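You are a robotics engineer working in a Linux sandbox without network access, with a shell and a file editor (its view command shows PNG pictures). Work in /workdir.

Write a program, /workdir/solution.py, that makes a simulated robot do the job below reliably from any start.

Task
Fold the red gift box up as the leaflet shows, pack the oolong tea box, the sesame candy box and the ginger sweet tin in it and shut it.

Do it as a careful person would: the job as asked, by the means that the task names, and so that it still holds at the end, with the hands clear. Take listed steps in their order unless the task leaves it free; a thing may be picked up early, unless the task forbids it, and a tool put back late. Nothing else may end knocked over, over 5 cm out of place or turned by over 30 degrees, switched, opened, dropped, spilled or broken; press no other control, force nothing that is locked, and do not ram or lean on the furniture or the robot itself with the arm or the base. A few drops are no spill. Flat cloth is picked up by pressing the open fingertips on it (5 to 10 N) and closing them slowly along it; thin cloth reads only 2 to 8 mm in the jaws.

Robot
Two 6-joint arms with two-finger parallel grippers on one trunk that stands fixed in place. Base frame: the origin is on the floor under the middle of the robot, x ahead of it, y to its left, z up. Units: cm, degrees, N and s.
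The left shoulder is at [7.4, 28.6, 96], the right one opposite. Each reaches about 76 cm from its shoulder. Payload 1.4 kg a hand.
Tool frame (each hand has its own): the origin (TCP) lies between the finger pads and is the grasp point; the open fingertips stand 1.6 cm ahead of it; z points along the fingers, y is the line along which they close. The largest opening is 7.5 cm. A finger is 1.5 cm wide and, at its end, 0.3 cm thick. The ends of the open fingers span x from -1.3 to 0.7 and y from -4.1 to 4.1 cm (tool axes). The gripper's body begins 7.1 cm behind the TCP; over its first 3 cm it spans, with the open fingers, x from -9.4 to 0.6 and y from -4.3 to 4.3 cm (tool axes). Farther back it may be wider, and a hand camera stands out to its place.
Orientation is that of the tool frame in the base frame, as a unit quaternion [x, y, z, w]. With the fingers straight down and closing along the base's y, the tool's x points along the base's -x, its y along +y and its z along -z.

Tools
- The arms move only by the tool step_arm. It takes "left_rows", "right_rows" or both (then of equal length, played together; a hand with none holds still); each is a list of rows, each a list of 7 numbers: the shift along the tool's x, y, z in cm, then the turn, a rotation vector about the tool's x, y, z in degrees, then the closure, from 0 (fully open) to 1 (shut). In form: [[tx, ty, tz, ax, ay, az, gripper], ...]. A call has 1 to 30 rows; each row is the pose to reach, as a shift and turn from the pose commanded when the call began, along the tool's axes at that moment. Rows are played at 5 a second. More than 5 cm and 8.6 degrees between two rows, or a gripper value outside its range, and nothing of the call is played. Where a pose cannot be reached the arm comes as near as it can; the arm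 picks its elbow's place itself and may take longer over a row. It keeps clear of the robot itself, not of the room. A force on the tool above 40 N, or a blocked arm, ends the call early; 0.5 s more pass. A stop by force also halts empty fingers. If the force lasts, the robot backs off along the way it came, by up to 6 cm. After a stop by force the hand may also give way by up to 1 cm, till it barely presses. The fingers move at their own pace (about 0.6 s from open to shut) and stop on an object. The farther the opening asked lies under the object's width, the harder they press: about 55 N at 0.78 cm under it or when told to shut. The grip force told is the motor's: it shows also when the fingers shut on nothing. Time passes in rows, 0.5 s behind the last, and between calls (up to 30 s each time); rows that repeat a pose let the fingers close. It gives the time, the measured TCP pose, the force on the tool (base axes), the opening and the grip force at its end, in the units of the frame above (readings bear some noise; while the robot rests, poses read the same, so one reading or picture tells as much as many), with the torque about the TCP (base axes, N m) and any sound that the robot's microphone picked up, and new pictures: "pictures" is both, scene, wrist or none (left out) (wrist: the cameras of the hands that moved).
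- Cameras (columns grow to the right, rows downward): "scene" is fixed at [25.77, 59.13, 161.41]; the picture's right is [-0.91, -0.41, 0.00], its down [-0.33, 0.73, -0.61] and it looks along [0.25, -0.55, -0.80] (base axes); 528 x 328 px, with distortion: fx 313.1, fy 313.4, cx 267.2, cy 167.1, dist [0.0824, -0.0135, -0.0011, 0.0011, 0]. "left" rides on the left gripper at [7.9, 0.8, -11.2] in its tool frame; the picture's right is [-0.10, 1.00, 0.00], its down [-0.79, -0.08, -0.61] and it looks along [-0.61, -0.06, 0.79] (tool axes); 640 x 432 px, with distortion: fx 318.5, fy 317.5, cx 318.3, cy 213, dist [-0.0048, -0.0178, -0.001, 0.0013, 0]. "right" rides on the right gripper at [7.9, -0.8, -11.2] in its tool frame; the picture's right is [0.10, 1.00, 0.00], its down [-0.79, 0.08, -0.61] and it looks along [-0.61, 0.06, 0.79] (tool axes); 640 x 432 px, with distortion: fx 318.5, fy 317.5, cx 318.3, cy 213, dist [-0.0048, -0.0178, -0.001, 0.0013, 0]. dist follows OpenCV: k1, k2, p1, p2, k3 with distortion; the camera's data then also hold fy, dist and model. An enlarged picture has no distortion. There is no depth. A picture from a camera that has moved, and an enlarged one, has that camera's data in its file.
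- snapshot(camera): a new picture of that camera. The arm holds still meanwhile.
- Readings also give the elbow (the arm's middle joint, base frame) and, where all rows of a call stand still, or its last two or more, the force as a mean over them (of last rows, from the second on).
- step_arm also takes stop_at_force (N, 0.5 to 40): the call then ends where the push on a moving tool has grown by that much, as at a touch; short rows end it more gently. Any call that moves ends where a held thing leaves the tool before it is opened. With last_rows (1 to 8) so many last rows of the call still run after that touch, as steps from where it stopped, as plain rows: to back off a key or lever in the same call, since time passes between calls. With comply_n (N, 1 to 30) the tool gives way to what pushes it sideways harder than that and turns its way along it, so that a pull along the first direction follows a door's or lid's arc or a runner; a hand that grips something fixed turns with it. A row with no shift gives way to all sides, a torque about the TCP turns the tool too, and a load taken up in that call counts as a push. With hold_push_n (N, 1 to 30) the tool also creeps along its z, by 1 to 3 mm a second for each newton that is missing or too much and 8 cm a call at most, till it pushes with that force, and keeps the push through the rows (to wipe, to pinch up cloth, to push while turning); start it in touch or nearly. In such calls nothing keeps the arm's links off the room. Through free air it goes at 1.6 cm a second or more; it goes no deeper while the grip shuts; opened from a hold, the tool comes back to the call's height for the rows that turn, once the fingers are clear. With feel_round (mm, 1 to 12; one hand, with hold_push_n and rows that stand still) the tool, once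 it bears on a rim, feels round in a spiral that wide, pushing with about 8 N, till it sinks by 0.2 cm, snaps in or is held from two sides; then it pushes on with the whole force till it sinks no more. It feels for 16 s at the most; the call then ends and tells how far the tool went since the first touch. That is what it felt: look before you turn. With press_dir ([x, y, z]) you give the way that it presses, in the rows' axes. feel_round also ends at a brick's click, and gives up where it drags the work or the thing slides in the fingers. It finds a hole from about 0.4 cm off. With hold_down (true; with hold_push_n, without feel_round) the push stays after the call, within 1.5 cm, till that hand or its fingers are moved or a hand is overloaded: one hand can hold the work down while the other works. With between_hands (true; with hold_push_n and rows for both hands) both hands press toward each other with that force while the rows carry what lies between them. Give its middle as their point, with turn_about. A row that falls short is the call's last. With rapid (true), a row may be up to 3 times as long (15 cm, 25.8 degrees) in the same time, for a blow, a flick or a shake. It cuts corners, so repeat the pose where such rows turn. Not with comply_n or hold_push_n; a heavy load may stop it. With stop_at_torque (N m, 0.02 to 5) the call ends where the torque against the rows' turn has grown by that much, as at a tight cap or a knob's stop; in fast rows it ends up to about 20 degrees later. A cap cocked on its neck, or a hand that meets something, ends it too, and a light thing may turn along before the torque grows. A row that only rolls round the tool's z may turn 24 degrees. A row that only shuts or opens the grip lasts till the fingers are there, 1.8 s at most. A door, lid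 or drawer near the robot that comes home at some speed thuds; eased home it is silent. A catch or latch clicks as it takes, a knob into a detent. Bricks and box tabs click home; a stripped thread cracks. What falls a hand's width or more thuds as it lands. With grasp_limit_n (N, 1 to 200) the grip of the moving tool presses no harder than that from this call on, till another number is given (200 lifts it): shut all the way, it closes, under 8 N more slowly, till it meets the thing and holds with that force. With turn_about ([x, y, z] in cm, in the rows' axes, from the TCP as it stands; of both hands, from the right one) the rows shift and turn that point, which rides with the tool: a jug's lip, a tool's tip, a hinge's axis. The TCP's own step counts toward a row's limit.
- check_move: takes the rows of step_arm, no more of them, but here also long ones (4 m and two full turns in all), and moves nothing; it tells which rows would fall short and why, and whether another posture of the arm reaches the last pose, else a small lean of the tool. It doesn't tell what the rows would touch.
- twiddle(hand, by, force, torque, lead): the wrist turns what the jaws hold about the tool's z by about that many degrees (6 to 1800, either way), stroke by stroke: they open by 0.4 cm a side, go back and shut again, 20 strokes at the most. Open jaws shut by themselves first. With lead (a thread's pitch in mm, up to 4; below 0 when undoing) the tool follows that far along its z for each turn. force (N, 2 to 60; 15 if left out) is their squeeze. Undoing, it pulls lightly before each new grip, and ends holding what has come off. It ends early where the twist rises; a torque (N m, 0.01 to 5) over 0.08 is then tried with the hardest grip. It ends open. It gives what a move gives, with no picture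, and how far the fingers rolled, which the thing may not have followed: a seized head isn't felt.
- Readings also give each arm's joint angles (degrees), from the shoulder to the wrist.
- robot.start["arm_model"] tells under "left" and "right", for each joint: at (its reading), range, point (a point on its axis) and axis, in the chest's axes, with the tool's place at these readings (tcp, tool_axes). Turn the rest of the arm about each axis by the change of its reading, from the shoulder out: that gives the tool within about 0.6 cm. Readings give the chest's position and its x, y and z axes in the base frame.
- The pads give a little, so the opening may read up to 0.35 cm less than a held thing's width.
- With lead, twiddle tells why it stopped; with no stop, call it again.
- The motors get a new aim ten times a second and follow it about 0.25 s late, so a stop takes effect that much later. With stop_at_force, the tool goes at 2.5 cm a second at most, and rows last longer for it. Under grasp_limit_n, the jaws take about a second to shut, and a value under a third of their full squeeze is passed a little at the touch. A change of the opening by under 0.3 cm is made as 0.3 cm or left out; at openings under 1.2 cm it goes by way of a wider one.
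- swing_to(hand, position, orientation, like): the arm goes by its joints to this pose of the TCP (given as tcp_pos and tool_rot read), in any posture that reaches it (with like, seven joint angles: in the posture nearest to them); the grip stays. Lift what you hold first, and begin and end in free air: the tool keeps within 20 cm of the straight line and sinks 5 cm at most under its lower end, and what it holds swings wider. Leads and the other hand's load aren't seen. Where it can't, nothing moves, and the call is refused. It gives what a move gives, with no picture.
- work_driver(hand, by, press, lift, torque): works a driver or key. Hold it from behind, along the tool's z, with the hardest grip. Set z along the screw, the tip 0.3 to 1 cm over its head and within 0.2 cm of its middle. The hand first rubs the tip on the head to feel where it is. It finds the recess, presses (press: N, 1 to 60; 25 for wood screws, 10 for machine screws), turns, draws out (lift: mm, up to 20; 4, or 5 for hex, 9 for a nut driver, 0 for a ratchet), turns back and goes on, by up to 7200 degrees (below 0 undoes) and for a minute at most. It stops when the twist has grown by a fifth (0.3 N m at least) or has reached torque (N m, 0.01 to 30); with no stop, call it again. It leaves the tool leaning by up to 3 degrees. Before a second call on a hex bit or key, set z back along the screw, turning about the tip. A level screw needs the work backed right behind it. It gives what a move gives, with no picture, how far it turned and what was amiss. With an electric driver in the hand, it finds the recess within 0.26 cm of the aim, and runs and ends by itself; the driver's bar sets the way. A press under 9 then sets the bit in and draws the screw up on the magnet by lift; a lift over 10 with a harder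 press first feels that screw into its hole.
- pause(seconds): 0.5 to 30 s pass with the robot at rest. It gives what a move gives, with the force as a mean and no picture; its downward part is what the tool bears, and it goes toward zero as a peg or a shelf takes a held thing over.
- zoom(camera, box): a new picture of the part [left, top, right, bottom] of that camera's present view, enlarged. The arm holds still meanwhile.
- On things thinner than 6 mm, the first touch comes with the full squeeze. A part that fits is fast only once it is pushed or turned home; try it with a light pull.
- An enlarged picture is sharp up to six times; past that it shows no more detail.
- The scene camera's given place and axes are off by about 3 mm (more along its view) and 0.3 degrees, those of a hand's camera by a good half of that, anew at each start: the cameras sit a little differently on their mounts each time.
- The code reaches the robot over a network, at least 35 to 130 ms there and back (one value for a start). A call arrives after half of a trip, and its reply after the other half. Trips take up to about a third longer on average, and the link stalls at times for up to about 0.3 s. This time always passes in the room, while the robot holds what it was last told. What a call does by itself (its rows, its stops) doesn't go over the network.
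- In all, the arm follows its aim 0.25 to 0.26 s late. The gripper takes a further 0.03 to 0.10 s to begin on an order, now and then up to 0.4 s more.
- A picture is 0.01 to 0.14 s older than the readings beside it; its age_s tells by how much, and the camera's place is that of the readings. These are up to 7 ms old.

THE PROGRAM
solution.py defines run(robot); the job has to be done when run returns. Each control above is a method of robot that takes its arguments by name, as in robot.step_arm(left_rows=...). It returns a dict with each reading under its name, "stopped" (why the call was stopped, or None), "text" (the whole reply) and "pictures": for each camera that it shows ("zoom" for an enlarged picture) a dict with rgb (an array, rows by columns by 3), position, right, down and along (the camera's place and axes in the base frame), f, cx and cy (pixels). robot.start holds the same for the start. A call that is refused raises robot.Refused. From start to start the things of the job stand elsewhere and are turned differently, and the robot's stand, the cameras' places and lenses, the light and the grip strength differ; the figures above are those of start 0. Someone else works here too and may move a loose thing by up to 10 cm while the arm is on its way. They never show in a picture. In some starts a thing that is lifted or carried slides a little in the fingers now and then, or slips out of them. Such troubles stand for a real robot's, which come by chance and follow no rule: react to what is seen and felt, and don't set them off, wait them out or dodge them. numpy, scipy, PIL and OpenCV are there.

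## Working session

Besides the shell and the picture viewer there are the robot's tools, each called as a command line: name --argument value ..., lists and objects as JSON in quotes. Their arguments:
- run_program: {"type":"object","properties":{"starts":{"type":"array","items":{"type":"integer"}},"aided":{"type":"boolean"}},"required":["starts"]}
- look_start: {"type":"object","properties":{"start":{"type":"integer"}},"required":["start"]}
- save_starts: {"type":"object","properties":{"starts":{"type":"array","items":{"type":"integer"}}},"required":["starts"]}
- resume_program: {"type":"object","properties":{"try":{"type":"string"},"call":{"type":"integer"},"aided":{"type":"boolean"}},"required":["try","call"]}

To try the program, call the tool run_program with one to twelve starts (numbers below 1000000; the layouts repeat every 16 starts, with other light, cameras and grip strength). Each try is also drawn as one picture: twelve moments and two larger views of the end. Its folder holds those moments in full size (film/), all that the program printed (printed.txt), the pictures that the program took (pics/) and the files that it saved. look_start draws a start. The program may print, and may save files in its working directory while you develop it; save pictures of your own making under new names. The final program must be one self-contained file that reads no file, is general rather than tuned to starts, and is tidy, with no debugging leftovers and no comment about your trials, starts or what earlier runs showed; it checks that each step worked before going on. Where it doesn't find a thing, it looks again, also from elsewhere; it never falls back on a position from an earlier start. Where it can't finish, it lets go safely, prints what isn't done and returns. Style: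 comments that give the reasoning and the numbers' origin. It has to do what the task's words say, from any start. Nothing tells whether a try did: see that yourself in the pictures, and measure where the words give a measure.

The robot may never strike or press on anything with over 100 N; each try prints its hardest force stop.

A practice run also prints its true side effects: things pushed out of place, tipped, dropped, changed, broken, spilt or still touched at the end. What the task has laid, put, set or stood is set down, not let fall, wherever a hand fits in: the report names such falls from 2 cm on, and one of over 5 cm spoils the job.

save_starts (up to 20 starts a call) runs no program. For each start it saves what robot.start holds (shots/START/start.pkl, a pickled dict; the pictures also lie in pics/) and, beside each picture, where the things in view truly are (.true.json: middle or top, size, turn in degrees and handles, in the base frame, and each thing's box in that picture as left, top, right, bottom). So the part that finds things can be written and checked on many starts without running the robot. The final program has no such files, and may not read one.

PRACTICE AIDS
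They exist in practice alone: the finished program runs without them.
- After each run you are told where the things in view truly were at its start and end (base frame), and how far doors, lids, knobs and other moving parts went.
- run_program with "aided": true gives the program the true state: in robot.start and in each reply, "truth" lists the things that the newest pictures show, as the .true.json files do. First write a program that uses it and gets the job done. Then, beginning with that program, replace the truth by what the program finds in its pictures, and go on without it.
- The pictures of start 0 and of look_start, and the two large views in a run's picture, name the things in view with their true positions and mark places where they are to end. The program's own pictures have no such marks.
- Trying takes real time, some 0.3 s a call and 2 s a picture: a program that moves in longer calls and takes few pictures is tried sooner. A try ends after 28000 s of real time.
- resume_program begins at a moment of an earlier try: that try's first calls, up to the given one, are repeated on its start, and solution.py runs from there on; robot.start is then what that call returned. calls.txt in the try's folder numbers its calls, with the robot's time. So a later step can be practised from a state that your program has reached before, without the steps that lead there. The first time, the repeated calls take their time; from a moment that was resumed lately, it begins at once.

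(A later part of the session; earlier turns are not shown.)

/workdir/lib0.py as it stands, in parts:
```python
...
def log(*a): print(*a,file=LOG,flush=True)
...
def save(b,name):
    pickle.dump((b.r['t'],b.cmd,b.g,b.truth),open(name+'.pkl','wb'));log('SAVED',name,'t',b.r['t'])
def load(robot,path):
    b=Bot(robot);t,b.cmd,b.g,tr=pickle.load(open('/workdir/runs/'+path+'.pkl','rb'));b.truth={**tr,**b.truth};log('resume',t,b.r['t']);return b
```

```bash
cd /workdir; cat e9.py; cat box.py; cat plan.py
```

```text
def run(robot):
    b=Bot(robot);drag(b,(40,8,0));T=mkT(b)
    RH=ori(280,40,180);X=-3;HP=[X,3.5,.4]
    A=lambda:b.truth['front wall']['now']
    b.go(left=b.fly('left',T([X,6,8],RH,1)),right=b.fly('right',T([X,-15,7],ori(90,0,180),0)))
    b.go(left=[T(HP,RH,1)]);b.go(left=[T(HP,RH,1,F=[0,-3,-22],h='left')],v=1)
    L=lambda y,z,F=None,g=0:T([X,y,z],RL,g,fing(RL,[0,1,0],g),F,'right')
    def tip():
        p,R=b.pose('right');c,Rb=b.bx();return Rb.T@(p+R@fing(RL,[0,1,0],b.g['right'])-c)
    for t,N,D in((6,12,6),(15,12,6),(28,10,4),(28,9,4)):
        RL=ori(90,t,180)
        b.go(right=[L(-15,2),L(-14.2,.1),L(-14.2,.1,[0,0,-3])],v=1);z0=tip()[2]
        b.go(right=[L(-13,z0,[0,5,-3]),L(-12.7,z0,[0,N+2,-D])],v=.6,pictures='wrist');y0=tip()[1];log('t',t,A(),z0,tip())
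        def arc(a):
            c,s_=np.cos(np.radians(a)),np.sin(np.radians(a));t=min(5,a/3);n=N*min(1,(70-a)/40)
            return L(y0+6.8-6.8*c,z0+6.8*s_,[0,n*c+t*s_,-n*s_+t*c])
        out=[]
        for a in [0,3,6,9,12,15,18,21,24,27,30,35,42,49,56]:
            b.go(right=[arc(a)],v=.3,pictures='wrist');out.append((A(),int(b.force('right')[1]),int(b.force('right')[2])))
            if tip()[2]>3.8 or tip()[1]>y0+3:break
        log(out)
        if tip()[2]>3.7 and tip()[1]<y0+3.5:break
        b.go(right=[L(-15,tip()[2]),L(-16,3)],v=1,pictures='wrist');b.ang()
    b.go(right=[L(-10,3.5,[0,4,1]),L(-8.5,4,[0,5,1])],v=1,pictures='wrist');log(A(),tip())
    b.go(right=[L(-13,2),L(-21,2),L(-17,2,g=1),L(-17,1,g=1)],v=1,pictures='wrist');log(A(),tip())
    HP=[X,6,.4];RH=ori(275,50,180)
    b.go(left=[T([X,3.5,.4],ori(280,40,180),1),T([X,6,2],RH,1),T(HP,RH,1),T(HP,RH,1,F=[0,-2,-16],h='left')],v=1.5)
    def W(a,F=0,r=5):
        c,s_=np.cos(np.radians(a)),np.sin(np.radians(a))
        return L(-6.4-r*c-.45*s_+.5,.15+r*s_-.45*c,[0,F*s_,F*c],1)
    for a,hold in((100,0),(100,60),(120,0),(140,0),(140,0),(140,60),(160,0),(175,0),(190,0),(190,60)):
        a0=A();rr=lambda x:4.3 if x<120 else 5
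        b.go(right=[W(a0-15,0,4.5)]+[W(x,7,rr(x)) for x in np.arange(a0+10,a,8)]+[W(a,7,rr(a))],v=1,pictures='wrist');a1=A();tp=tip();F=b.force('right')
        for i in range(hold//30):robot.pause(seconds=30)
        b.snap('right');a3=A()
        b.go(right=[W(x) for x in np.arange(a-10,a*.4-10,-10)],v=1.5,pictures='wrist');a2=A()
        robot.pause(seconds=20);b.snap('right');log(a,hold,'held',a1,a3,'free',a2,'later',A(),tp,F)
    for i in range(6):robot.pause(seconds=30);b.snap('right');log(A())
    b.zoom_at(T([0,-5,6],RH)[0],16);b.ang()
import numpy as np
def _rot(a,deg):
    x,y,z=a;t=np.radians(deg);K=np.array([[0,-z,y],[z,0,-x],[-y,x,0.]]);return np.eye(3)+np.sin(t)*K+(1-np.cos(t))*K@K
def both(P): return P+[(-x,y) for x,y in P[::-1]]
PANELS={'floor':(None,None,None,both([(10.33,-6.4),(10.33,6.4)])),
 'front wall':('floor',(0,-6.4),(-1,0,0),both([(10.1,-13.2),(10.1,-6.4)])),
 'back wall':('floor',(0,6.4),(1,0,0),both([(10.1,6.4),(10.1,13.25)])),
 'lid':('back wall',(0,13.25),(1,0,0),both([(9.3,13.25),(9.3,25.72)])),
 'tuck flap':('lid',(0,25.72),(1,0,0),both([(8.85,25.72),(8.85,29.6),(8.15,31.3),(6.45,32.0)]))}
for s,n in((1,'right '),(-1,'left ')):
    m=lambda P:[(s*x,y) for x,y in P][::s];ax=(0,-s,0)
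    ear=[(10,6.75),(15.7,6.75),(16.05,7.1),(16.05,11.4),(13.6,12.8),(10,13.05)]
    PANELS[n+'back ear']=('back wall',(s*10,0),ax,m(ear))
    PANELS[n+'front ear']=('front wall',(s*10,0),ax,m([(x,-y) for x,y in ear[::-1]]))
    PANELS[n+'outer wall']=('floor',(s*10.33,0),ax,m([(10.33,-6.55),(17.13,-6.55),(17.13,6.55),(10.33,6.55)]))
    PANELS[n+'wall top']=(n+'outer wall',(s*17.13,0),ax,m([(17.13,-6.15),(17.8,-6.15),(17.8,6.15),(17.13,6.15)]))
    PANELS[n+'inner wall']=(n+'wall top',(s*17.8,0),ax,m([(17.8,-6.15),(24.55,-5.85),(24.55,5.85),(17.8,6.15)]))
    PANELS[n+'lid wing']=('lid',(s*9.18,0),ax,m([(9.18,13.4),(10.7,13.8),(12.2,14.8),(13.8,16.7),(15.15,18.8),(15.15,23),(9.18,25.15)]))
def frames(ang):
    F={'floor':(np.eye(3),np.array([0,0,.15]))}
    for k,(par,pt,ax,_) in PANELS.items():
        if par:
            R0,t0=F[par];R=_rot(ax,ang.get(k,0));p=np.array([*pt,0.]);F[k]=(R0@R,t0+R0@(p-R@p))
    return F
def panel_dist(C,ang):
    out={}
    for k,(R,t) in frames(ang).items():
        P=np.array(PANELS[k][3]);L=(C-t)@R;E=np.roll(P,-1,0)-P;D=L[:,None,:2]-P
        u=np.clip((D*E).sum(2)/(E*E).sum(1),0,1);d=np.linalg.norm(D-u[...,None]*E,axis=2).min(1)
        inside=(E[:,0]*D[...,1]-E[:,1]*D[...,0]>=0).all(1);out[k]=np.hypot(np.where(inside,0,d),L[:,2])-.15
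    return out
from coll import *
from box import *
def fast_ik(h,p,R):
    """closed form seed + polish"""
    a=ARM[h];w=p+R@[-4.4,0,-16.6];az=np.degrees(np.arctan2(w[1]-a.pt[0][1],w[0]-a.pt[0][0]));sg=a.ax[0][2]
    best=None
    u=np.array([np.cos(np.radians(az)),np.sin(np.radians(az)),0]);t=np.cross([0,0,1],u)
    roll=np.degrees(np.arctan2(R[:,1]@t,-R[:,0]@u if abs(R[2,2])>.5 else -R[2,0]))
    for j7 in(0,80,-80):
        q,e=a.ik(p,R,[az*sg,30,80,50,90,j7],25)
        if best is None or e<best[1]:best=(q,e)
        if e<.03:break
    return best
def bodygap(S):
    S=S[:-6];o=[]
    for a,z0,z1,w in((20.14,88.73,86.76,45.49),(24.64,85.34,82.81,48.4)):
        o.append((np.sqrt(np.maximum(S[:,0]-a,0)**2+np.maximum(z0-S[:,2],S[:,2]-z1)**2+np.maximum(np.abs(S[:,1])-w,0)**2)-S[:,3]).min())
    return min(o)
class Pose:
    def __init__(s,x,y,yaw):s.c=np.array([x,y,74.]);s.R=rot([0,0,1],yaw)
    def hand(s,h,tip,R,g,off=(0,0,1.6)):
        Rw=s.R@R;p=s.c+s.R@np.array(tip,float)-Rw@np.array(off,float);q,e=fast_ik(h,p,Rw);a=ARM[h]
        m=np.minimum(q-a.rng[:,0],a.rng[:,1]-q);S=spheres(a,q,g,SIDE[h])
        return dict(q=q,ok=e<.05,lim=m.min() if e<.05 else -e,S=S,body=bodygap(S),table=np.delete(S[:,2]-S[:,3],[0,1,2,3,10,11,12,13]).min()-74)
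    def panels(s,H,ang,skip=()):
        S=H['S'];D=panel_dist((S[:,:3]-s.c)@s.R,ang);F=frames(ang)
        D={k:(d-S[:,3]) for k,d in D.items() if k not in skip and not(abs(F[k][0][2,2])>.999 and F[k][1][2]<.3)}
        if not D:return 9,''
        k=min(D,key=lambda k:D[k].min());return D[k].min(),'%s/%d'%(k,D[k].argmin())
def ori(az,tilt,xaz): 
    """tool pointing to az with tilt; before the tilt its x lay along xaz"""
    return rot([np.sin(np.radians(az)),-np.cos(np.radians(az)),0],tilt)@frame([0,0,-1],tiltdir(xaz,90))
def holder(P,h,tip,others,states,g=1,azs=range(0,360,20),tilts=(10,20,30,40,50),xazs=range(0,360,30),n=4):
    out=[]
    for az in azs:
      for t in tilts:
        for xa in xazs:
            H=P.hand(h,tip,ori(az,t,xa),g)
            if H['lim']<3:continue
            ga=min([gap(H['S'],o['S'])[0] for o in others]+[9]);pg=min([P.panels(H,a) for a in states]+[(9,'')])
            out.append((min(ga,pg[0]+1,H['table']+1,H['body']+1,H['lim']/3),az,t,xa,ga,pg,H['table'],H['body'],H['q']))
    out.sort(key=lambda x:-x[0])
    for o in out[:n]:print('%.1f az %d tilt %d xaz %d gap %.1f'%o[:5],'panel %.1f %s'%o[5],'table %.1f body %.1f'%o[6:8],o[8].round(0))
def show(H,tag=''):print(tag,'lim %.0f body %.1f table %.1f'%(H['lim'],H['body'],H['table']),H['q'].round(0))
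```

```bash
cd /workdir; cat coll.py; cat fake.py; cat t1.py; cat model0.py; cat mk.sh last.sh; ls runs | tail -5; ls runs/030_start0; python3 -c "
import json;d=json.load(open('shots/0/pics/000_scene.true.json')) if __import__('os').path.exists('shots/0/pics/000_scene.true.json') else None
print(d and json.dumps(d)[:2500])"; ls shots/0 shots/0/pics
```

```text
import numpy as np,pickle,re
src=open('lib0.py').read().replace("LOG=open('log.txt','w')","import sys;LOG=sys.stdout");exec(src)
def hand_spheres(g,side=1):
    w=3.75*(1-g);S=[]
    for s in(1,-1):
        S+=[(.1,s*(w+.2),1.2,.45),(-.2,s*(w+.4),0,.8),(0,s*(w+.7),-1.8,1),(-2,s*(w+.5),-1.8,1),(0,s*(w+1.1),-4,1.2),(-2.5,s*(w+1),-4,1.2),(-5.3,s*(w+1),-4.2,1.2),(-8.2,s*(w+1),-4.9,1.1),(-8.2,s*(w+1),-7,1.1),(0,s*(w+1),-6,1.1)]
    S+=[(x,y,-6.8,1.5) for x in(-8,-4.2,-.3) for y in(-2.8,0,2.8)]
    S+=[(-4.4,0,z,3) for z in(-10,-13,-16,-18.5)]
    S+=[(8,.8*side,-12.3,1.8),(5,.5*side,-12.5,.7),(3,.3*side,-12.5,.7),(1,0,-12.5,.7)]
    return np.array(S)
def spheres(arm,q,g,side=1):
    p,R,P,A=arm.fk(q,True);H=hand_spheres(g,side);C=[np.c_[H[:,:3]@R.T+p,H[:,3]]]
    j6=p+R@[-4.4,0,-16.6];o=A[4]*np.sign((P[4]-j6)@A[4])
    C.append([[*(j6+o*k),3.1] for k in(5.5,7.8)])
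    C.append([[*(P[3]+A[3]*k),3.2] for k in(-1.5,1.5)])
    up=np.cross(A[3],P[3]-P[2]);up*=np.sign(up[2])/np.linalg.norm(up)
    C.append([[*(P[2]+(P[3]-P[2])*t+up*4*(1-t)),3.3] for t in np.linspace(0,.85,7)])
    C.append([[*(P[1]+(P[2]-P[1])*t),3.5] for t in np.linspace(.3,1,6)])
    return np.vstack(C)
def gap(S,T):
    d=np.linalg.norm(S[:,None,:3]-T[None,:,:3],axis=2)-S[:,None,3]-T[None,:,3];i,j=np.unravel_index(d.argmin(),d.shape);return d.min(),i,j
st=pickle.load(open('shots/4/start.pkl','rb'));ARM={h:Arm(st,h) for h in('left','right')};SIDE={'left':1,'right':-1}
if __name__=='__main__':
    D=pickle.load(open('probe1.pkl','rb'));B=[];G=[];FR=[]
    for W,t in D:
        m=[int(x) for x in re.findall(r'\(row (\d+):',t)];k=min(m)-1 if m else 29
        if k<6:continue
        S={}
        for h in W:
            q=ARM[h].at
            for j in list(range(5))+[k]:q=ARM[h].ik(*W[h][j][:2],q)[0]
            S[h]=spheres(ARM[h],q,W[h][k][2],SIDE[h])
        if len(W)==2 and 'body' not in t:(G if m else FR).append((*gap(S['left'],S['right']),W['left'][0][2]+W['right'][0][2]))
        if len(W)==1:B.append((bool(m),list(S.values())[0]))
    G=np.array(G);FR=np.array(FR)
    print('hit',np.percentile(G[:,0],[0,5,25,50,75,95,100]),'free',np.percentile(FR[:,0],[0,5,25,50]))
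    print(G[np.argsort(-G[:,0])[:12]].T);print(FR[np.argsort(FR[:,0])[:12]].T)
    pickle.dump(B,open('body.pkl','wb'))
    for zlo,zhi in((0,200),(80,95),(84,92),(70,90),(86,92)):
        v=[]
        for hit,S in B:
            S=S[:-13];dz=np.maximum(0,np.maximum(zlo-S[:,2],S[:,2]-zhi));d=np.hypot(np.maximum(S[:,0]-12,0),dz)-S[:,3];v.append((hit,d.min()))
        v=np.array(v);print(zlo,zhi,np.percentile(v[v[:,0]>0,1],[0,5,25,50,75,95,100]),np.percentile(v[v[:,0]==0,1],[0,5,25]))
"""kinematics-only dry run of solution.py: python3 fake.py START"""
import sys,os,json,runpy,pickle,copy
from plan import *
class Refused(Exception):pass
class Fake:
    Refused=Refused;dry=True
    def __init__(s,n):
        s.start=pickle.load(open(f'/workdir/shots/{n}/start.pkl','rb'));T={}
        for c in('scene','left','right'):
            J=json.load(open(f'/workdir/shots/{n}/pics/000_{c}.true.json'))
            for t in (J['things'] if isinstance(J,dict) else J):T[t['name']]=t
        for k in PANELS:
            if k!='floor':T.setdefault('red gift box '+k,{'name':'red gift box '+k});T['red gift box '+k]['now']=float(os.environ.get('NOW',20))
        s.start['truth']=list(T.values());s.r=dict(s.start);s.cmd={};s.q={};s.g={};s.n=0
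        for h in ARM:s.cmd[h]=(np.array(s.r[h+'_tcp_pos']),Rot.from_quat(s.r[h+'_tool_rot']).as_matrix());s.q[h]=np.array(s.r[h+'_joint angles'])[Arm.J];s.g[h]=0
    def step_arm(s,left_rows=None,right_rows=None,**kw):
        rows={h:x for h,x in(('left',left_rows),('right',right_rows)) if x};c0=dict(s.cmd);w=[99,99];s.n+=1
        for i in range(len(list(rows.values())[0])):
            for h in rows:
                r=np.array(rows[h][i]);p,R=c0[h];new=(p+R@r[:3],R@Rot.from_rotvec(np.radians(r[3:6])).as_matrix())
                if np.linalg.norm(new[0]-s.cmd[h][0])>5 or np.linalg.norm(rv(new[1].T@s.cmd[h][1]))>8.6:print('ROW TOO LONG',s.n)
                s.cmd[h]=new;s.g[h]=r[6];s.q[h]=ARM[h].ik(*new,s.q[h])[0]
            S={h:spheres(ARM[h],s.q[h],s.g[h],SIDE[h]) for h in ARM}
            w=[min(w[0],gap(S['left'],S['right'])[0]),min([w[1]]+[bodygap(S[h]) for h in rows])]
        if w[0]<1 or w[1]<.7:
            f=sys._getframe(1)
            while f.f_code.co_name=='go':f=f.f_back
            print('call',s.n,'line',f.f_lineno,list(rows),'arms %.1f body %.1f'%tuple(w))
        s.r=dict(s.r,t=s.r['t']+1,text='',stopped=None)
        for h in ARM:s.r.update({h+'_tcp_pos':list(s.cmd[h][0]),h+'_tool_rot':list(Rot.from_matrix(s.cmd[h][1]).as_quat()),h+'_joint angles':list(np.insert(s.q[h],2,0)),h+'_width':7.5*(1-s.g[h])})
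        return s.r
    def pause(s,seconds):return s.r
    def snapshot(s,camera):return {'pictures':s.start['pictures'],'truth':s.start['truth']}
    def zoom(s,camera,box):return {'pictures':{'zoom':s.start['pictures'][camera]},'truth':s.start['truth']}
os.makedirs('/tmp/fk',exist_ok=True);os.chdir('/tmp/fk')
runpy.run_path('/workdir/solution.py')['run'](Fake(int(sys.argv[1])))
print(''.join(l[:150].rstrip()+'\n' for l in open('log.txt') if 'UNREACH' in l)[:600],'dry run ok')
import pickle,sys
from model0 import *
from scipy.optimize import least_squares
from scipy.ndimage import map_coordinates
np.set_printoptions(precision=2,suppress=True,linewidth=200)
O=pickle.load(open(sys.argv[1],'rb'))
c0=np.array([36.2,15.2,74.28]);R0=Rot.from_euler('z',-87,degrees=True).as_matrix()
pts=[];tan=[]
for a,b in zip(OUT,np.roll(OUT,-1,0)):
    L=np.linalg.norm(b-a)
    if L<1.2 or (abs(abs(a[1])-6.65)<.12 and abs(abs(b[1])-6.65)<.12):continue
    for t in np.arange(.3,L-.29,.4): pts.append(a+(b-a)*t/L);tan.append((b-a)/L)
pts=np.c_[pts,np.zeros(len(pts))]@R0.T+c0;tan=np.c_[tan,np.zeros(len(tan))]@R0.T
nrm=np.cross(tan,[0,0,1])
for i,r in enumerate(O):
    c=r['pictures']['left'];im=c['rgb'].astype(float)
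    tcp=np.array(r['left_tcp_pos'])
    g=cv2.GaussianBlur(im[...,1],(0,0),.7);rr=cv2.GaussianBlur(im[...,0],(0,0),.7)
    P0=pts.copy(); P0[((c['position']-pts)*nrm).sum(1)>0,2]=74.0
    def cam(x):
        R=Rot.from_rotvec(np.radians(x[3:])).as_matrix();d=dict(c)
        for k in('right','down','along'):d[k]=R@c[k]
        d['position']=tcp+x[:3]+R@(c['position']-tcp);return d
    x=np.zeros(6)
    for W in(30,20,12,8,4,3,3):
        cc=cam(x);u=project(cc,P0);n=project(cc,P0+.05*nrm)-u;t=project(cc,P0+.05*tan)-u;t/=np.linalg.norm(t,axis=1)[:,None];n-=t*(n*t).sum(1)[:,None];n/=np.linalg.norm(n,axis=1)[:,None]
        s=np.arange(-W-3,W+3.01,.5);S=u[:,None]+n[:,None]*s[None,:,None]
        G=map_coordinates(g,[S[...,1],S[...,0]],order=1);RR=map_coordinates(rr,[S[...,1],S[...,0]],order=1)
        D=G[:,7:-5]-G[:,5:-7];ok=((RR[:,:-12]>1.9*G[:,:-12])&(G[:,12:]>80)&(RR[:,12:]>1.1*G[:,12:]))
        D=D*ok;k=D.argmax(1);good=(D.max(1)>8)&((P0-cc['position'])@cc['along']>3)
        tgt=u+n*s[6:-6][k][:,None]
        f=lambda x:np.r_[((project(cam(x),P0)-tgt)*n).sum(1)[good],x[:3]*.3,x[3:]*.1]
        x=least_squares(f,x,loss='cauchy',f_scale=max(.7,W/5)).x
    print(i,tcp,good.sum(),'res',np.median(np.abs(f(x))).round(2),'dpos',x[:3],'drot',x[3:])
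    v=c['rgb'].copy()
    for q in project(cam(x),P0)[good]:cv2.circle(v,tuple(np.round(q).astype(int)),1,(0,255,255),-1)
    cv2.imwrite(f'/tmp/f{i}.png',v[...,::-1])
import numpy as np,cv2
from scipy.spatial.transform import Rotation as Rot
def mirror(P): return [(-x,y) for x,y in P][::-1]
def sym(P): return P+mirror(P)
OUT=[(0,-12.15),(.5,-12.3),(.85,-12.65),(1.0,-13.2),(10.1,-13.2),(10.1,-13.0),(13.6,-12.75),(16.05,-11.4),(16.05,-7.1),(15.7,-6.75),(10.3,-6.75),(10.3,-6.55),(17.25,-6.55),(17.25,-6.15),(24.55,-5.85),(24.55,5.85),(17.25,6.15),(17.25,6.55),(10.3,6.55),(10.3,6.75),(15.7,6.75),(16.05,7.1),(16.05,11.45),(13.6,12.8),(10.1,13.05),(10.1,13.3),(9.3,13.4),(10.7,13.8),(12.2,14.8),(13.8,16.7),(15.15,18.8),(15.15,23.0),(9.35,25.1),(9.35,25.8),(8.85,25.8),(8.85,29.6),(8.67,30.52),(8.15,31.3),(7.37,31.82),(6.45,32.0)]
OUT=np.array(sym(OUT)[:-1])
def project(c,P):
    d=P-c['position'];z=d@c['along'];x=d@c['right']/z;y=d@c['down']/z
    if c.get('dist') is not None:
        k1,k2,p1,p2,k3=c['dist'];r2=x*x+y*y;k=1+r2*(k1+r2*(k2+r2*k3))
        x,y=x*k+2*p1*x*y+p2*(r2+2*x*x),y*k+p1*(r2+2*y*y)+2*p2*x*y
    return np.stack([c['f']*x+c['cx'],c.get('fy',c['f'])*y+c['cy']],-1)
#!/bin/bash
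cat "$@" > solution.py
python3 -m py_compile solution.py
#!/bin/bash
R=$(ls -d /workdir/runs/* | sort -t/ -k4 -n | tail -1); echo $R
026_start15
027_start15
028_start15
029_start0
030_start0
calls.txt
film
film.png
log.txt
pics
printed.txt
solution.py
{"time_s": 0.0, "things": [{"name": "red gift box", "centre": [48.0, 7.3, 74.1], "size": [20.6, 12.8, 0.3], "yaw": -5.0, "tilt": 0, "foot_top_z": [74.0, 74.3], "box": [233, 166, 306, 222]}, {"name": "oolong tea box", "centre": [54.4, -26.2, 75.5], "size": [11.5, 4.6, 2.2], "yaw": 125.0, "tilt": 0, "foot_top_z": [74.4, 76.6], "box": [281, 106, 299, 132]}, {"name": "red gift box inside", "top": [48.1, 7.7, 74.3], "size": [16.2, 10.1], "yaw": -5.0}, {"name": "sesame candy box", "centre": [48.2, -30.6, 75.3], "size": [10.0, 4.4, 1.8], "yaw": 125.0, "tilt": 0, "foot_top_z": [74.4, 76.2], "box": [299, 105, 317, 128]}, {"name": "ginger sweet tin", "centre": [41.9, -35.1, 75.3], "size": [5.0, 5.0, 1.8], "yaw": 125.0, "tilt": 0, "foot_top_z": [74.4, 76.2], "box": [321, 108, 330, 116]}, {"name": "red gift box left inner wall", "centre": [27.0, 9.4, 74.1], "handles": [[24.4, 9.6, 74.1]], "moves": "turns", "axis": [0.1, 1.0, 0.0], "pivot": [30.3, 9.0, 74.1], "now": 0.0, "shut_open": [90.0, 0.0], "box": [310, 201, 346, 241]}, {"name": "red gift box left wall top", "centre": [30.6, 9.0, 74.1], "moves": "turns", "axis": [0.1, 1.0, 0.0], "pivot": [31.0, 9.0, 74.1], "now": 0.0, "shut_open": [90.0, 0.0], "box": [309, 201, 327, 231]}, {"name": "red gift box left outer wall", "centre": [34.4, 8.7, 74.1], "moves": "turns", "axis": [0.1, 1.0, 0.0], "pivot": [37.8, 8.3, 74.1], "now": 0.0, "shut_open": [90.0, 0.0], "box": [288, 191, 326, 232]}, {"name": "red gift box left front ear", "centre": [34.3, -1.1, 74.1], "handles": [[32.0, -0.4, 74.1]], "moves":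 "turns", "axis": [0.1, 1.0, 0.0], "pivot": [37.2, -1.5, 74.1], "now": -0.0, "shut_open": [90.0, 0.0], "box": [306, 177, 328, 197]}, {"name": "red gift box left back ear", "centre": [36.2, 18.2, 74.1], "handles": [[33.8, 18.0, 74.1]], "moves": "turns", "axis": [0.1, 1.0, 0.0], "pivot": [39.0, 18.1, 74.1], "now": 0.0, "shut_open": [90.0, 0.0], "box": [278, 222, 304, 243]}, {"name": "red gift box front wall", "centre": [47.1, -2.4, 74.1], "moves": "turns", "axis": [-1.0, 0.1, 0.0], "pivot": [47.4, 1.0, 74.1], "now": 0.0, "shut_open": [90.0, 0.0], "box": [254, 153, 314, 190]}, {"name": "red gift box left lid wing", "centre": [38.2, 27.9, 74.1], "handles": [[35.8, 29.5, 74.1]], "moves": "turns", "axis": [0.1, 1.0, 0.0], "pivot": [40.7, 27.4, 74.1], "now": 0.0, "shut_open": [90.0, 0.0], "box": [254, 238, 283, 276]}, {"name": "red gift box back wall", "centre": [49.0, 17.1, 74.1], "moves": "turns", "axis": [1.0, -0.1, 0.0], "pivot": [48
shots/0:
pics
start.pkl

shots/0/pics:
000_left.json
000_left.png
000_left.true.json
000_right.json
000_right.png
000_right.true.json
000_scene.json
000_scene.png
000_scene.true.json
```

View /workdir/start0/pics/000_scene.png

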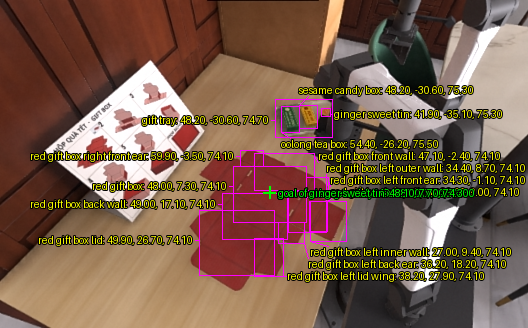

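View /workdir/leaf_all.png

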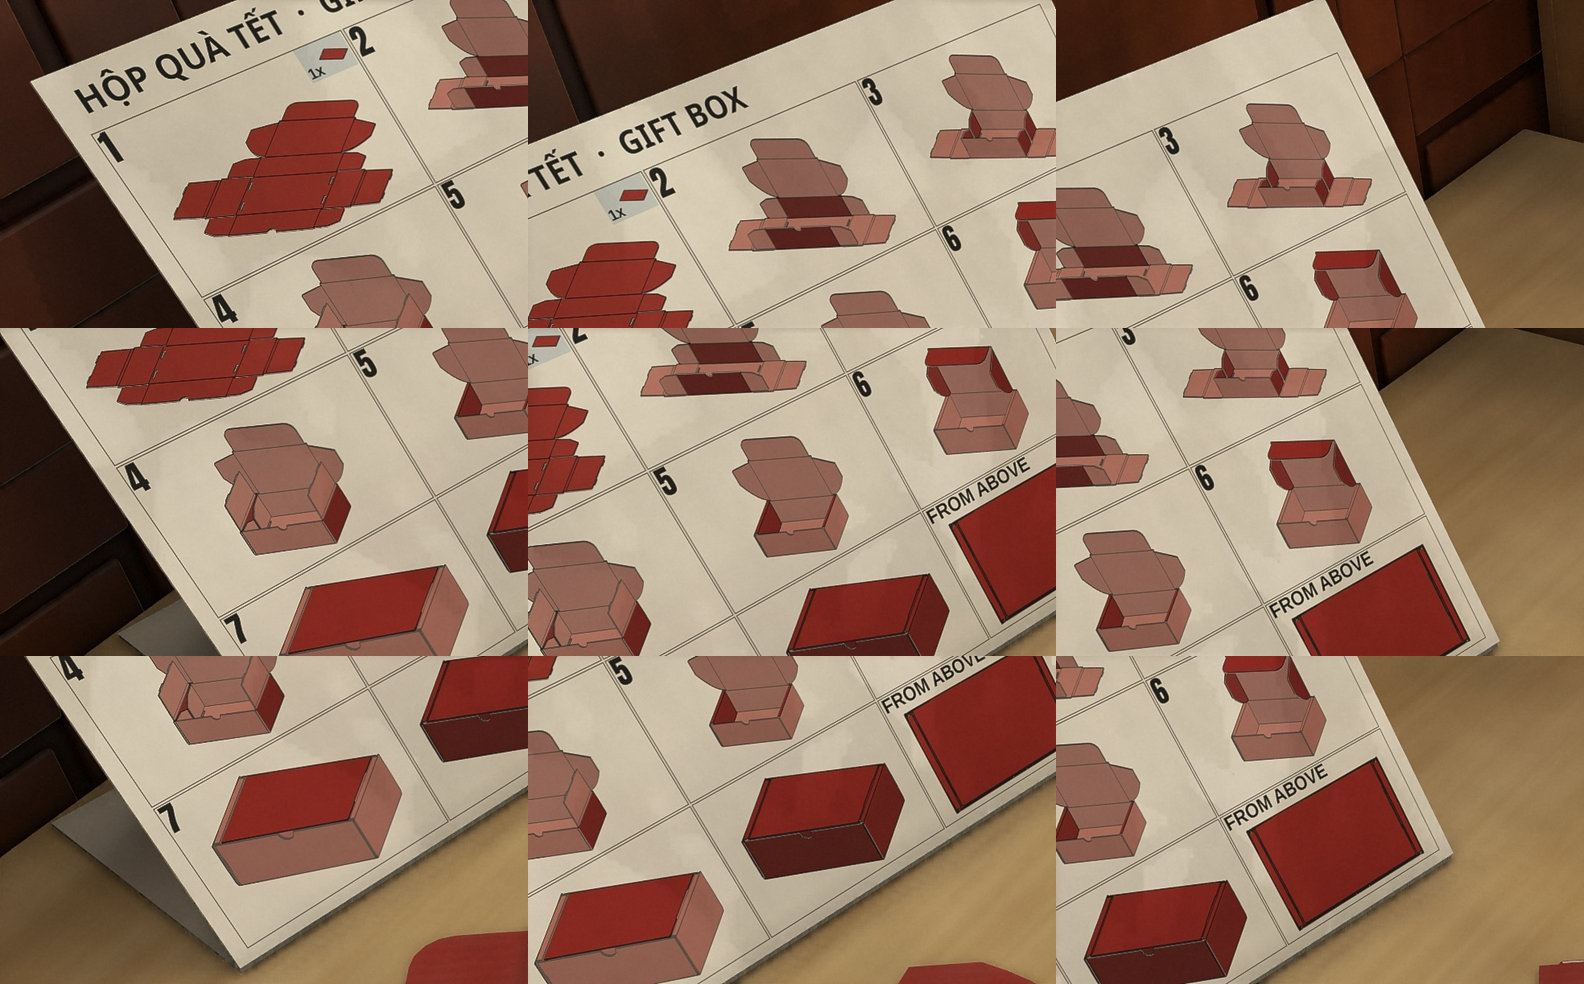

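```bash
cd /workdir; ls runs/030_start0/pics | grep png | wc -l; ls runs/030_start0/pics | grep png | tail -30 | tr '\n' ' '; ls runs/030_start0/film; cat mos.py; cat runs/030_start0/pics/$(ls runs/030_start0/pics | grep right.json | tail -1)
```

```text
84
097_right.png 098_right.png 101_right.png 102_right.png 107_right.png 108_right.png 111_right.png 112_right.png 113_right.png 114_right.png 117_right.png 118_right.png 119_right.png 120_right.png 123_right.png 124_right.png 125_right.png 126_right.png 129_right.png 130_right.png 135_right.png 136_right.png 138_right.png 141_right.png 144_right.png 146_right.png 149_right.png 151_right.png 154_right.png 155_zoom.png 00_0s.png
01_13s.png
02_24s.png
03_36s.png
04_60s.png
05_79s.png
06_175s.png
07_253s.png
08_369s.png
09_456s.png
10_609s.png
11_732s.png
import sys,glob
from PIL import Image,ImageDraw
# usage: mos.py cols width files...
c=int(sys.argv[1]);w=int(sys.argv[2]);F=sys.argv[3:]
h=int(w*.66);W=Image.new('RGB',(w*c,h*((len(F)+c-1)//c)))
for i,f in enumerate(F):
    im=Image.open(f);im=im.resize((w,int(im.size[1]*w/im.size[0])),Image.LANCZOS);ImageDraw.Draw(im).text((3,3),f.split('/')[-1][:-4],fill=(0,255,255))
    W.paste(im,(w*(i%c),h*(i//c)))
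W.save('v.png')
{"position": [29.74, -4.21, 90.82], "right": [-0.1116, 0.9598, 0.2575], "down": [0.7909, -0.0711, 0.6078], "along": [0.6017, 0.2716, -0.7511], "f": 318.5, "cx": 318.3, "cy": 213.0, "fy": 317.5, "dist": [-0.0048, -0.0178, -0.001, 0.0013, 0], "model": "radial", "age_s": 0.02}
```

```bash
cd /workdir; P=runs/030_start0/pics; python3 mos.py 2 640 $P/$(ls $P | grep right.png | sed -n 3p) $P/102_right.png $P/154_right.png $P/155_zoom.png
```

```text
(no output)
```

View /workdir/v.png

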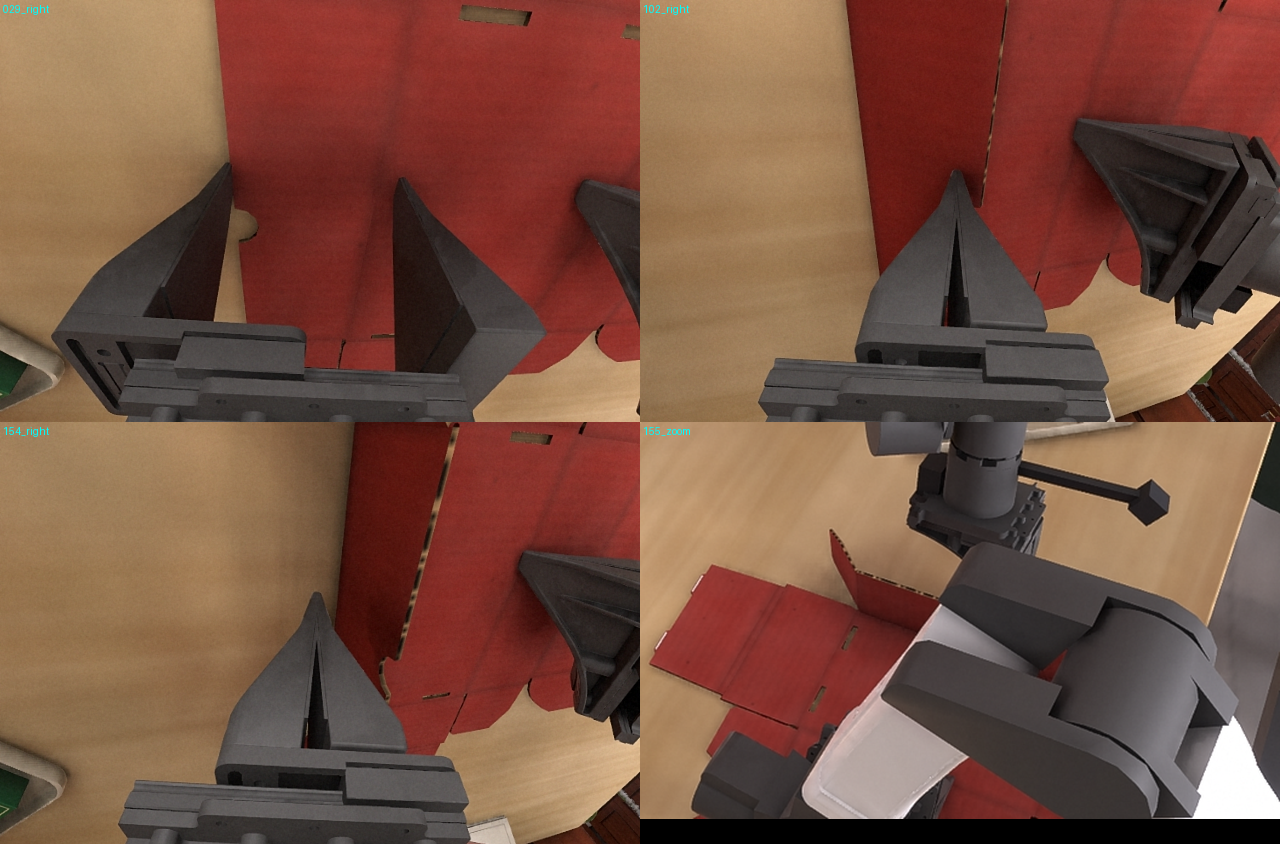

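```bash
cd /workdir; cat > c1.py <<'E'
import pickle,numpy as np,cv2
from PIL import Image
rows=[]
for n in range(16):
    st=pickle.load(open(f'shots/{n}/start.pkl','rb'));r=[]
    for c in('left','right'):
        im=st['pictures'][c]['rgb'];r.append(cv2.resize(im,(200,135),interpolation=cv2.INTER_AREA))
        f=cv2.GaussianBlur(im.astype(np.float32),(0,0),1)+4
        a=np.log(f[...,0]/f[...,1]);b=np.log(f[...,1]/f[...,2])
        red=a>.8;wood=(a<.45)&(b>.25)&(f[...,0]>90);grip=np.zeros(a.shape,bool);grip[385:420,200:420]=1
        q=lambda m:'(%s|%s|%d)'%(' '.join('%.2f'%x for x in np.percentile(a[m],[5,50,95])),' '.join('%.2f'%x for x in np.percentile(b[m],[5,50,95])),np.median(f[...,0][m])) if m.sum()>500 else '-'
        if c=='left':print(n,q(red),q(wood),q(grip))
    rows.append(np.hstack(r))
Image.fromarray(np.vstack([np.hstack(rows[i:i+4]) for i in range(0,16,4)])).save('v.png')
E
python3 c1.py
```

```text
0 (0.88 0.97 1.04|0.14 0.17 0.21|136) (0.19 0.24 0.29|0.31 0.38 0.44|171) (0.03 0.05 0.08|0.02 0.04 0.07|61)
1 (0.90 0.99 1.06|0.18 0.21 0.25|138) (0.21 0.24 0.31|0.32 0.41 0.46|172) (0.07 0.09 0.12|0.07 0.10 0.12|64)
2 (0.83 0.90 0.96|0.09 0.11 0.13|133) (0.14 0.16 0.22|0.27 0.32 0.36|156) (-0.02 -0.00 0.01|-0.02 0.01 0.02|59)
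3 (0.87 0.96 1.02|0.20 0.22 0.24|139) (0.18 0.21 0.26|0.34 0.41 0.46|167) (0.04 0.06 0.07|0.08 0.11 0.12|63)
4 (0.86 0.93 1.00|0.15 0.17 0.19|120) (0.16 0.19 0.24|0.33 0.37 0.43|158) (0.00 0.02 0.03|0.04 0.06 0.07|58)
5 (0.87 0.96 1.03|0.16 0.20 0.25|117) (0.19 0.23 0.28|0.35 0.40 0.46|142) (0.03 0.06 0.09|0.06 0.09 0.12|52)
6 (0.88 0.96 1.02|0.10 0.13 0.16|112) (0.19 0.22 0.26|0.30 0.34 0.38|131) (0.03 0.05 0.07|-0.00 0.02 0.05|46)
7 (0.85 0.92 0.99|0.10 0.13 0.17|117) (0.16 0.18 0.25|0.29 0.33 0.38|152) (0.01 0.04 0.07|0.00 0.03 0.06|49)
8 (0.81 0.86 0.92|0.05 0.07 0.08|114) (0.10 0.12 0.16|0.25 0.28 0.32|133) (-0.07 -0.05 -0.04|-0.05 -0.03 -0.02|48)
9 (0.83 0.90 0.97|0.15 0.18 0.21|138) (0.13 0.16 0.23|0.31 0.37 0.42|169) (-0.01 0.01 0.03|0.05 0.07 0.09|60)
10 (0.87 0.94 1.01|0.16 0.18 0.20|147) (0.18 0.20 0.26|0.33 0.38 0.41|175) (0.03 0.05 0.07|0.05 0.07 0.09|75)
11 (0.86 0.93 0.99|0.12 0.13 0.15|152) (0.17 0.20 0.26|0.27 0.34 0.38|179) (0.03 0.05 0.07|0.02 0.04 0.05|58)
12 (0.87 0.97 1.04|0.17 0.21 0.26|132) (0.19 0.23 0.28|0.34 0.40 0.45|166) (0.05 0.07 0.10|0.06 0.09 0.12|65)
13 (0.85 0.91 0.97|0.11 0.12 0.14|134) (0.15 0.17 0.22|0.27 0.32 0.36|170) (-0.01 0.01 0.03|-0.01 0.01 0.03|57)
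14 (0.89 0.97 1.04|0.11 0.14 0.18|127) (0.20 0.24 0.31|0.31 0.34 0.41|154) (0.02 0.04 0.06|-0.00 0.02 0.04|70)
15 (0.86 0.93 0.99|0.13 0.15 0.17|123) (0.17 0.20 0.25|0.30 0.35 0.40|150) (0.03 0.04 0.05|0.03 0.04 0.05|56)
```

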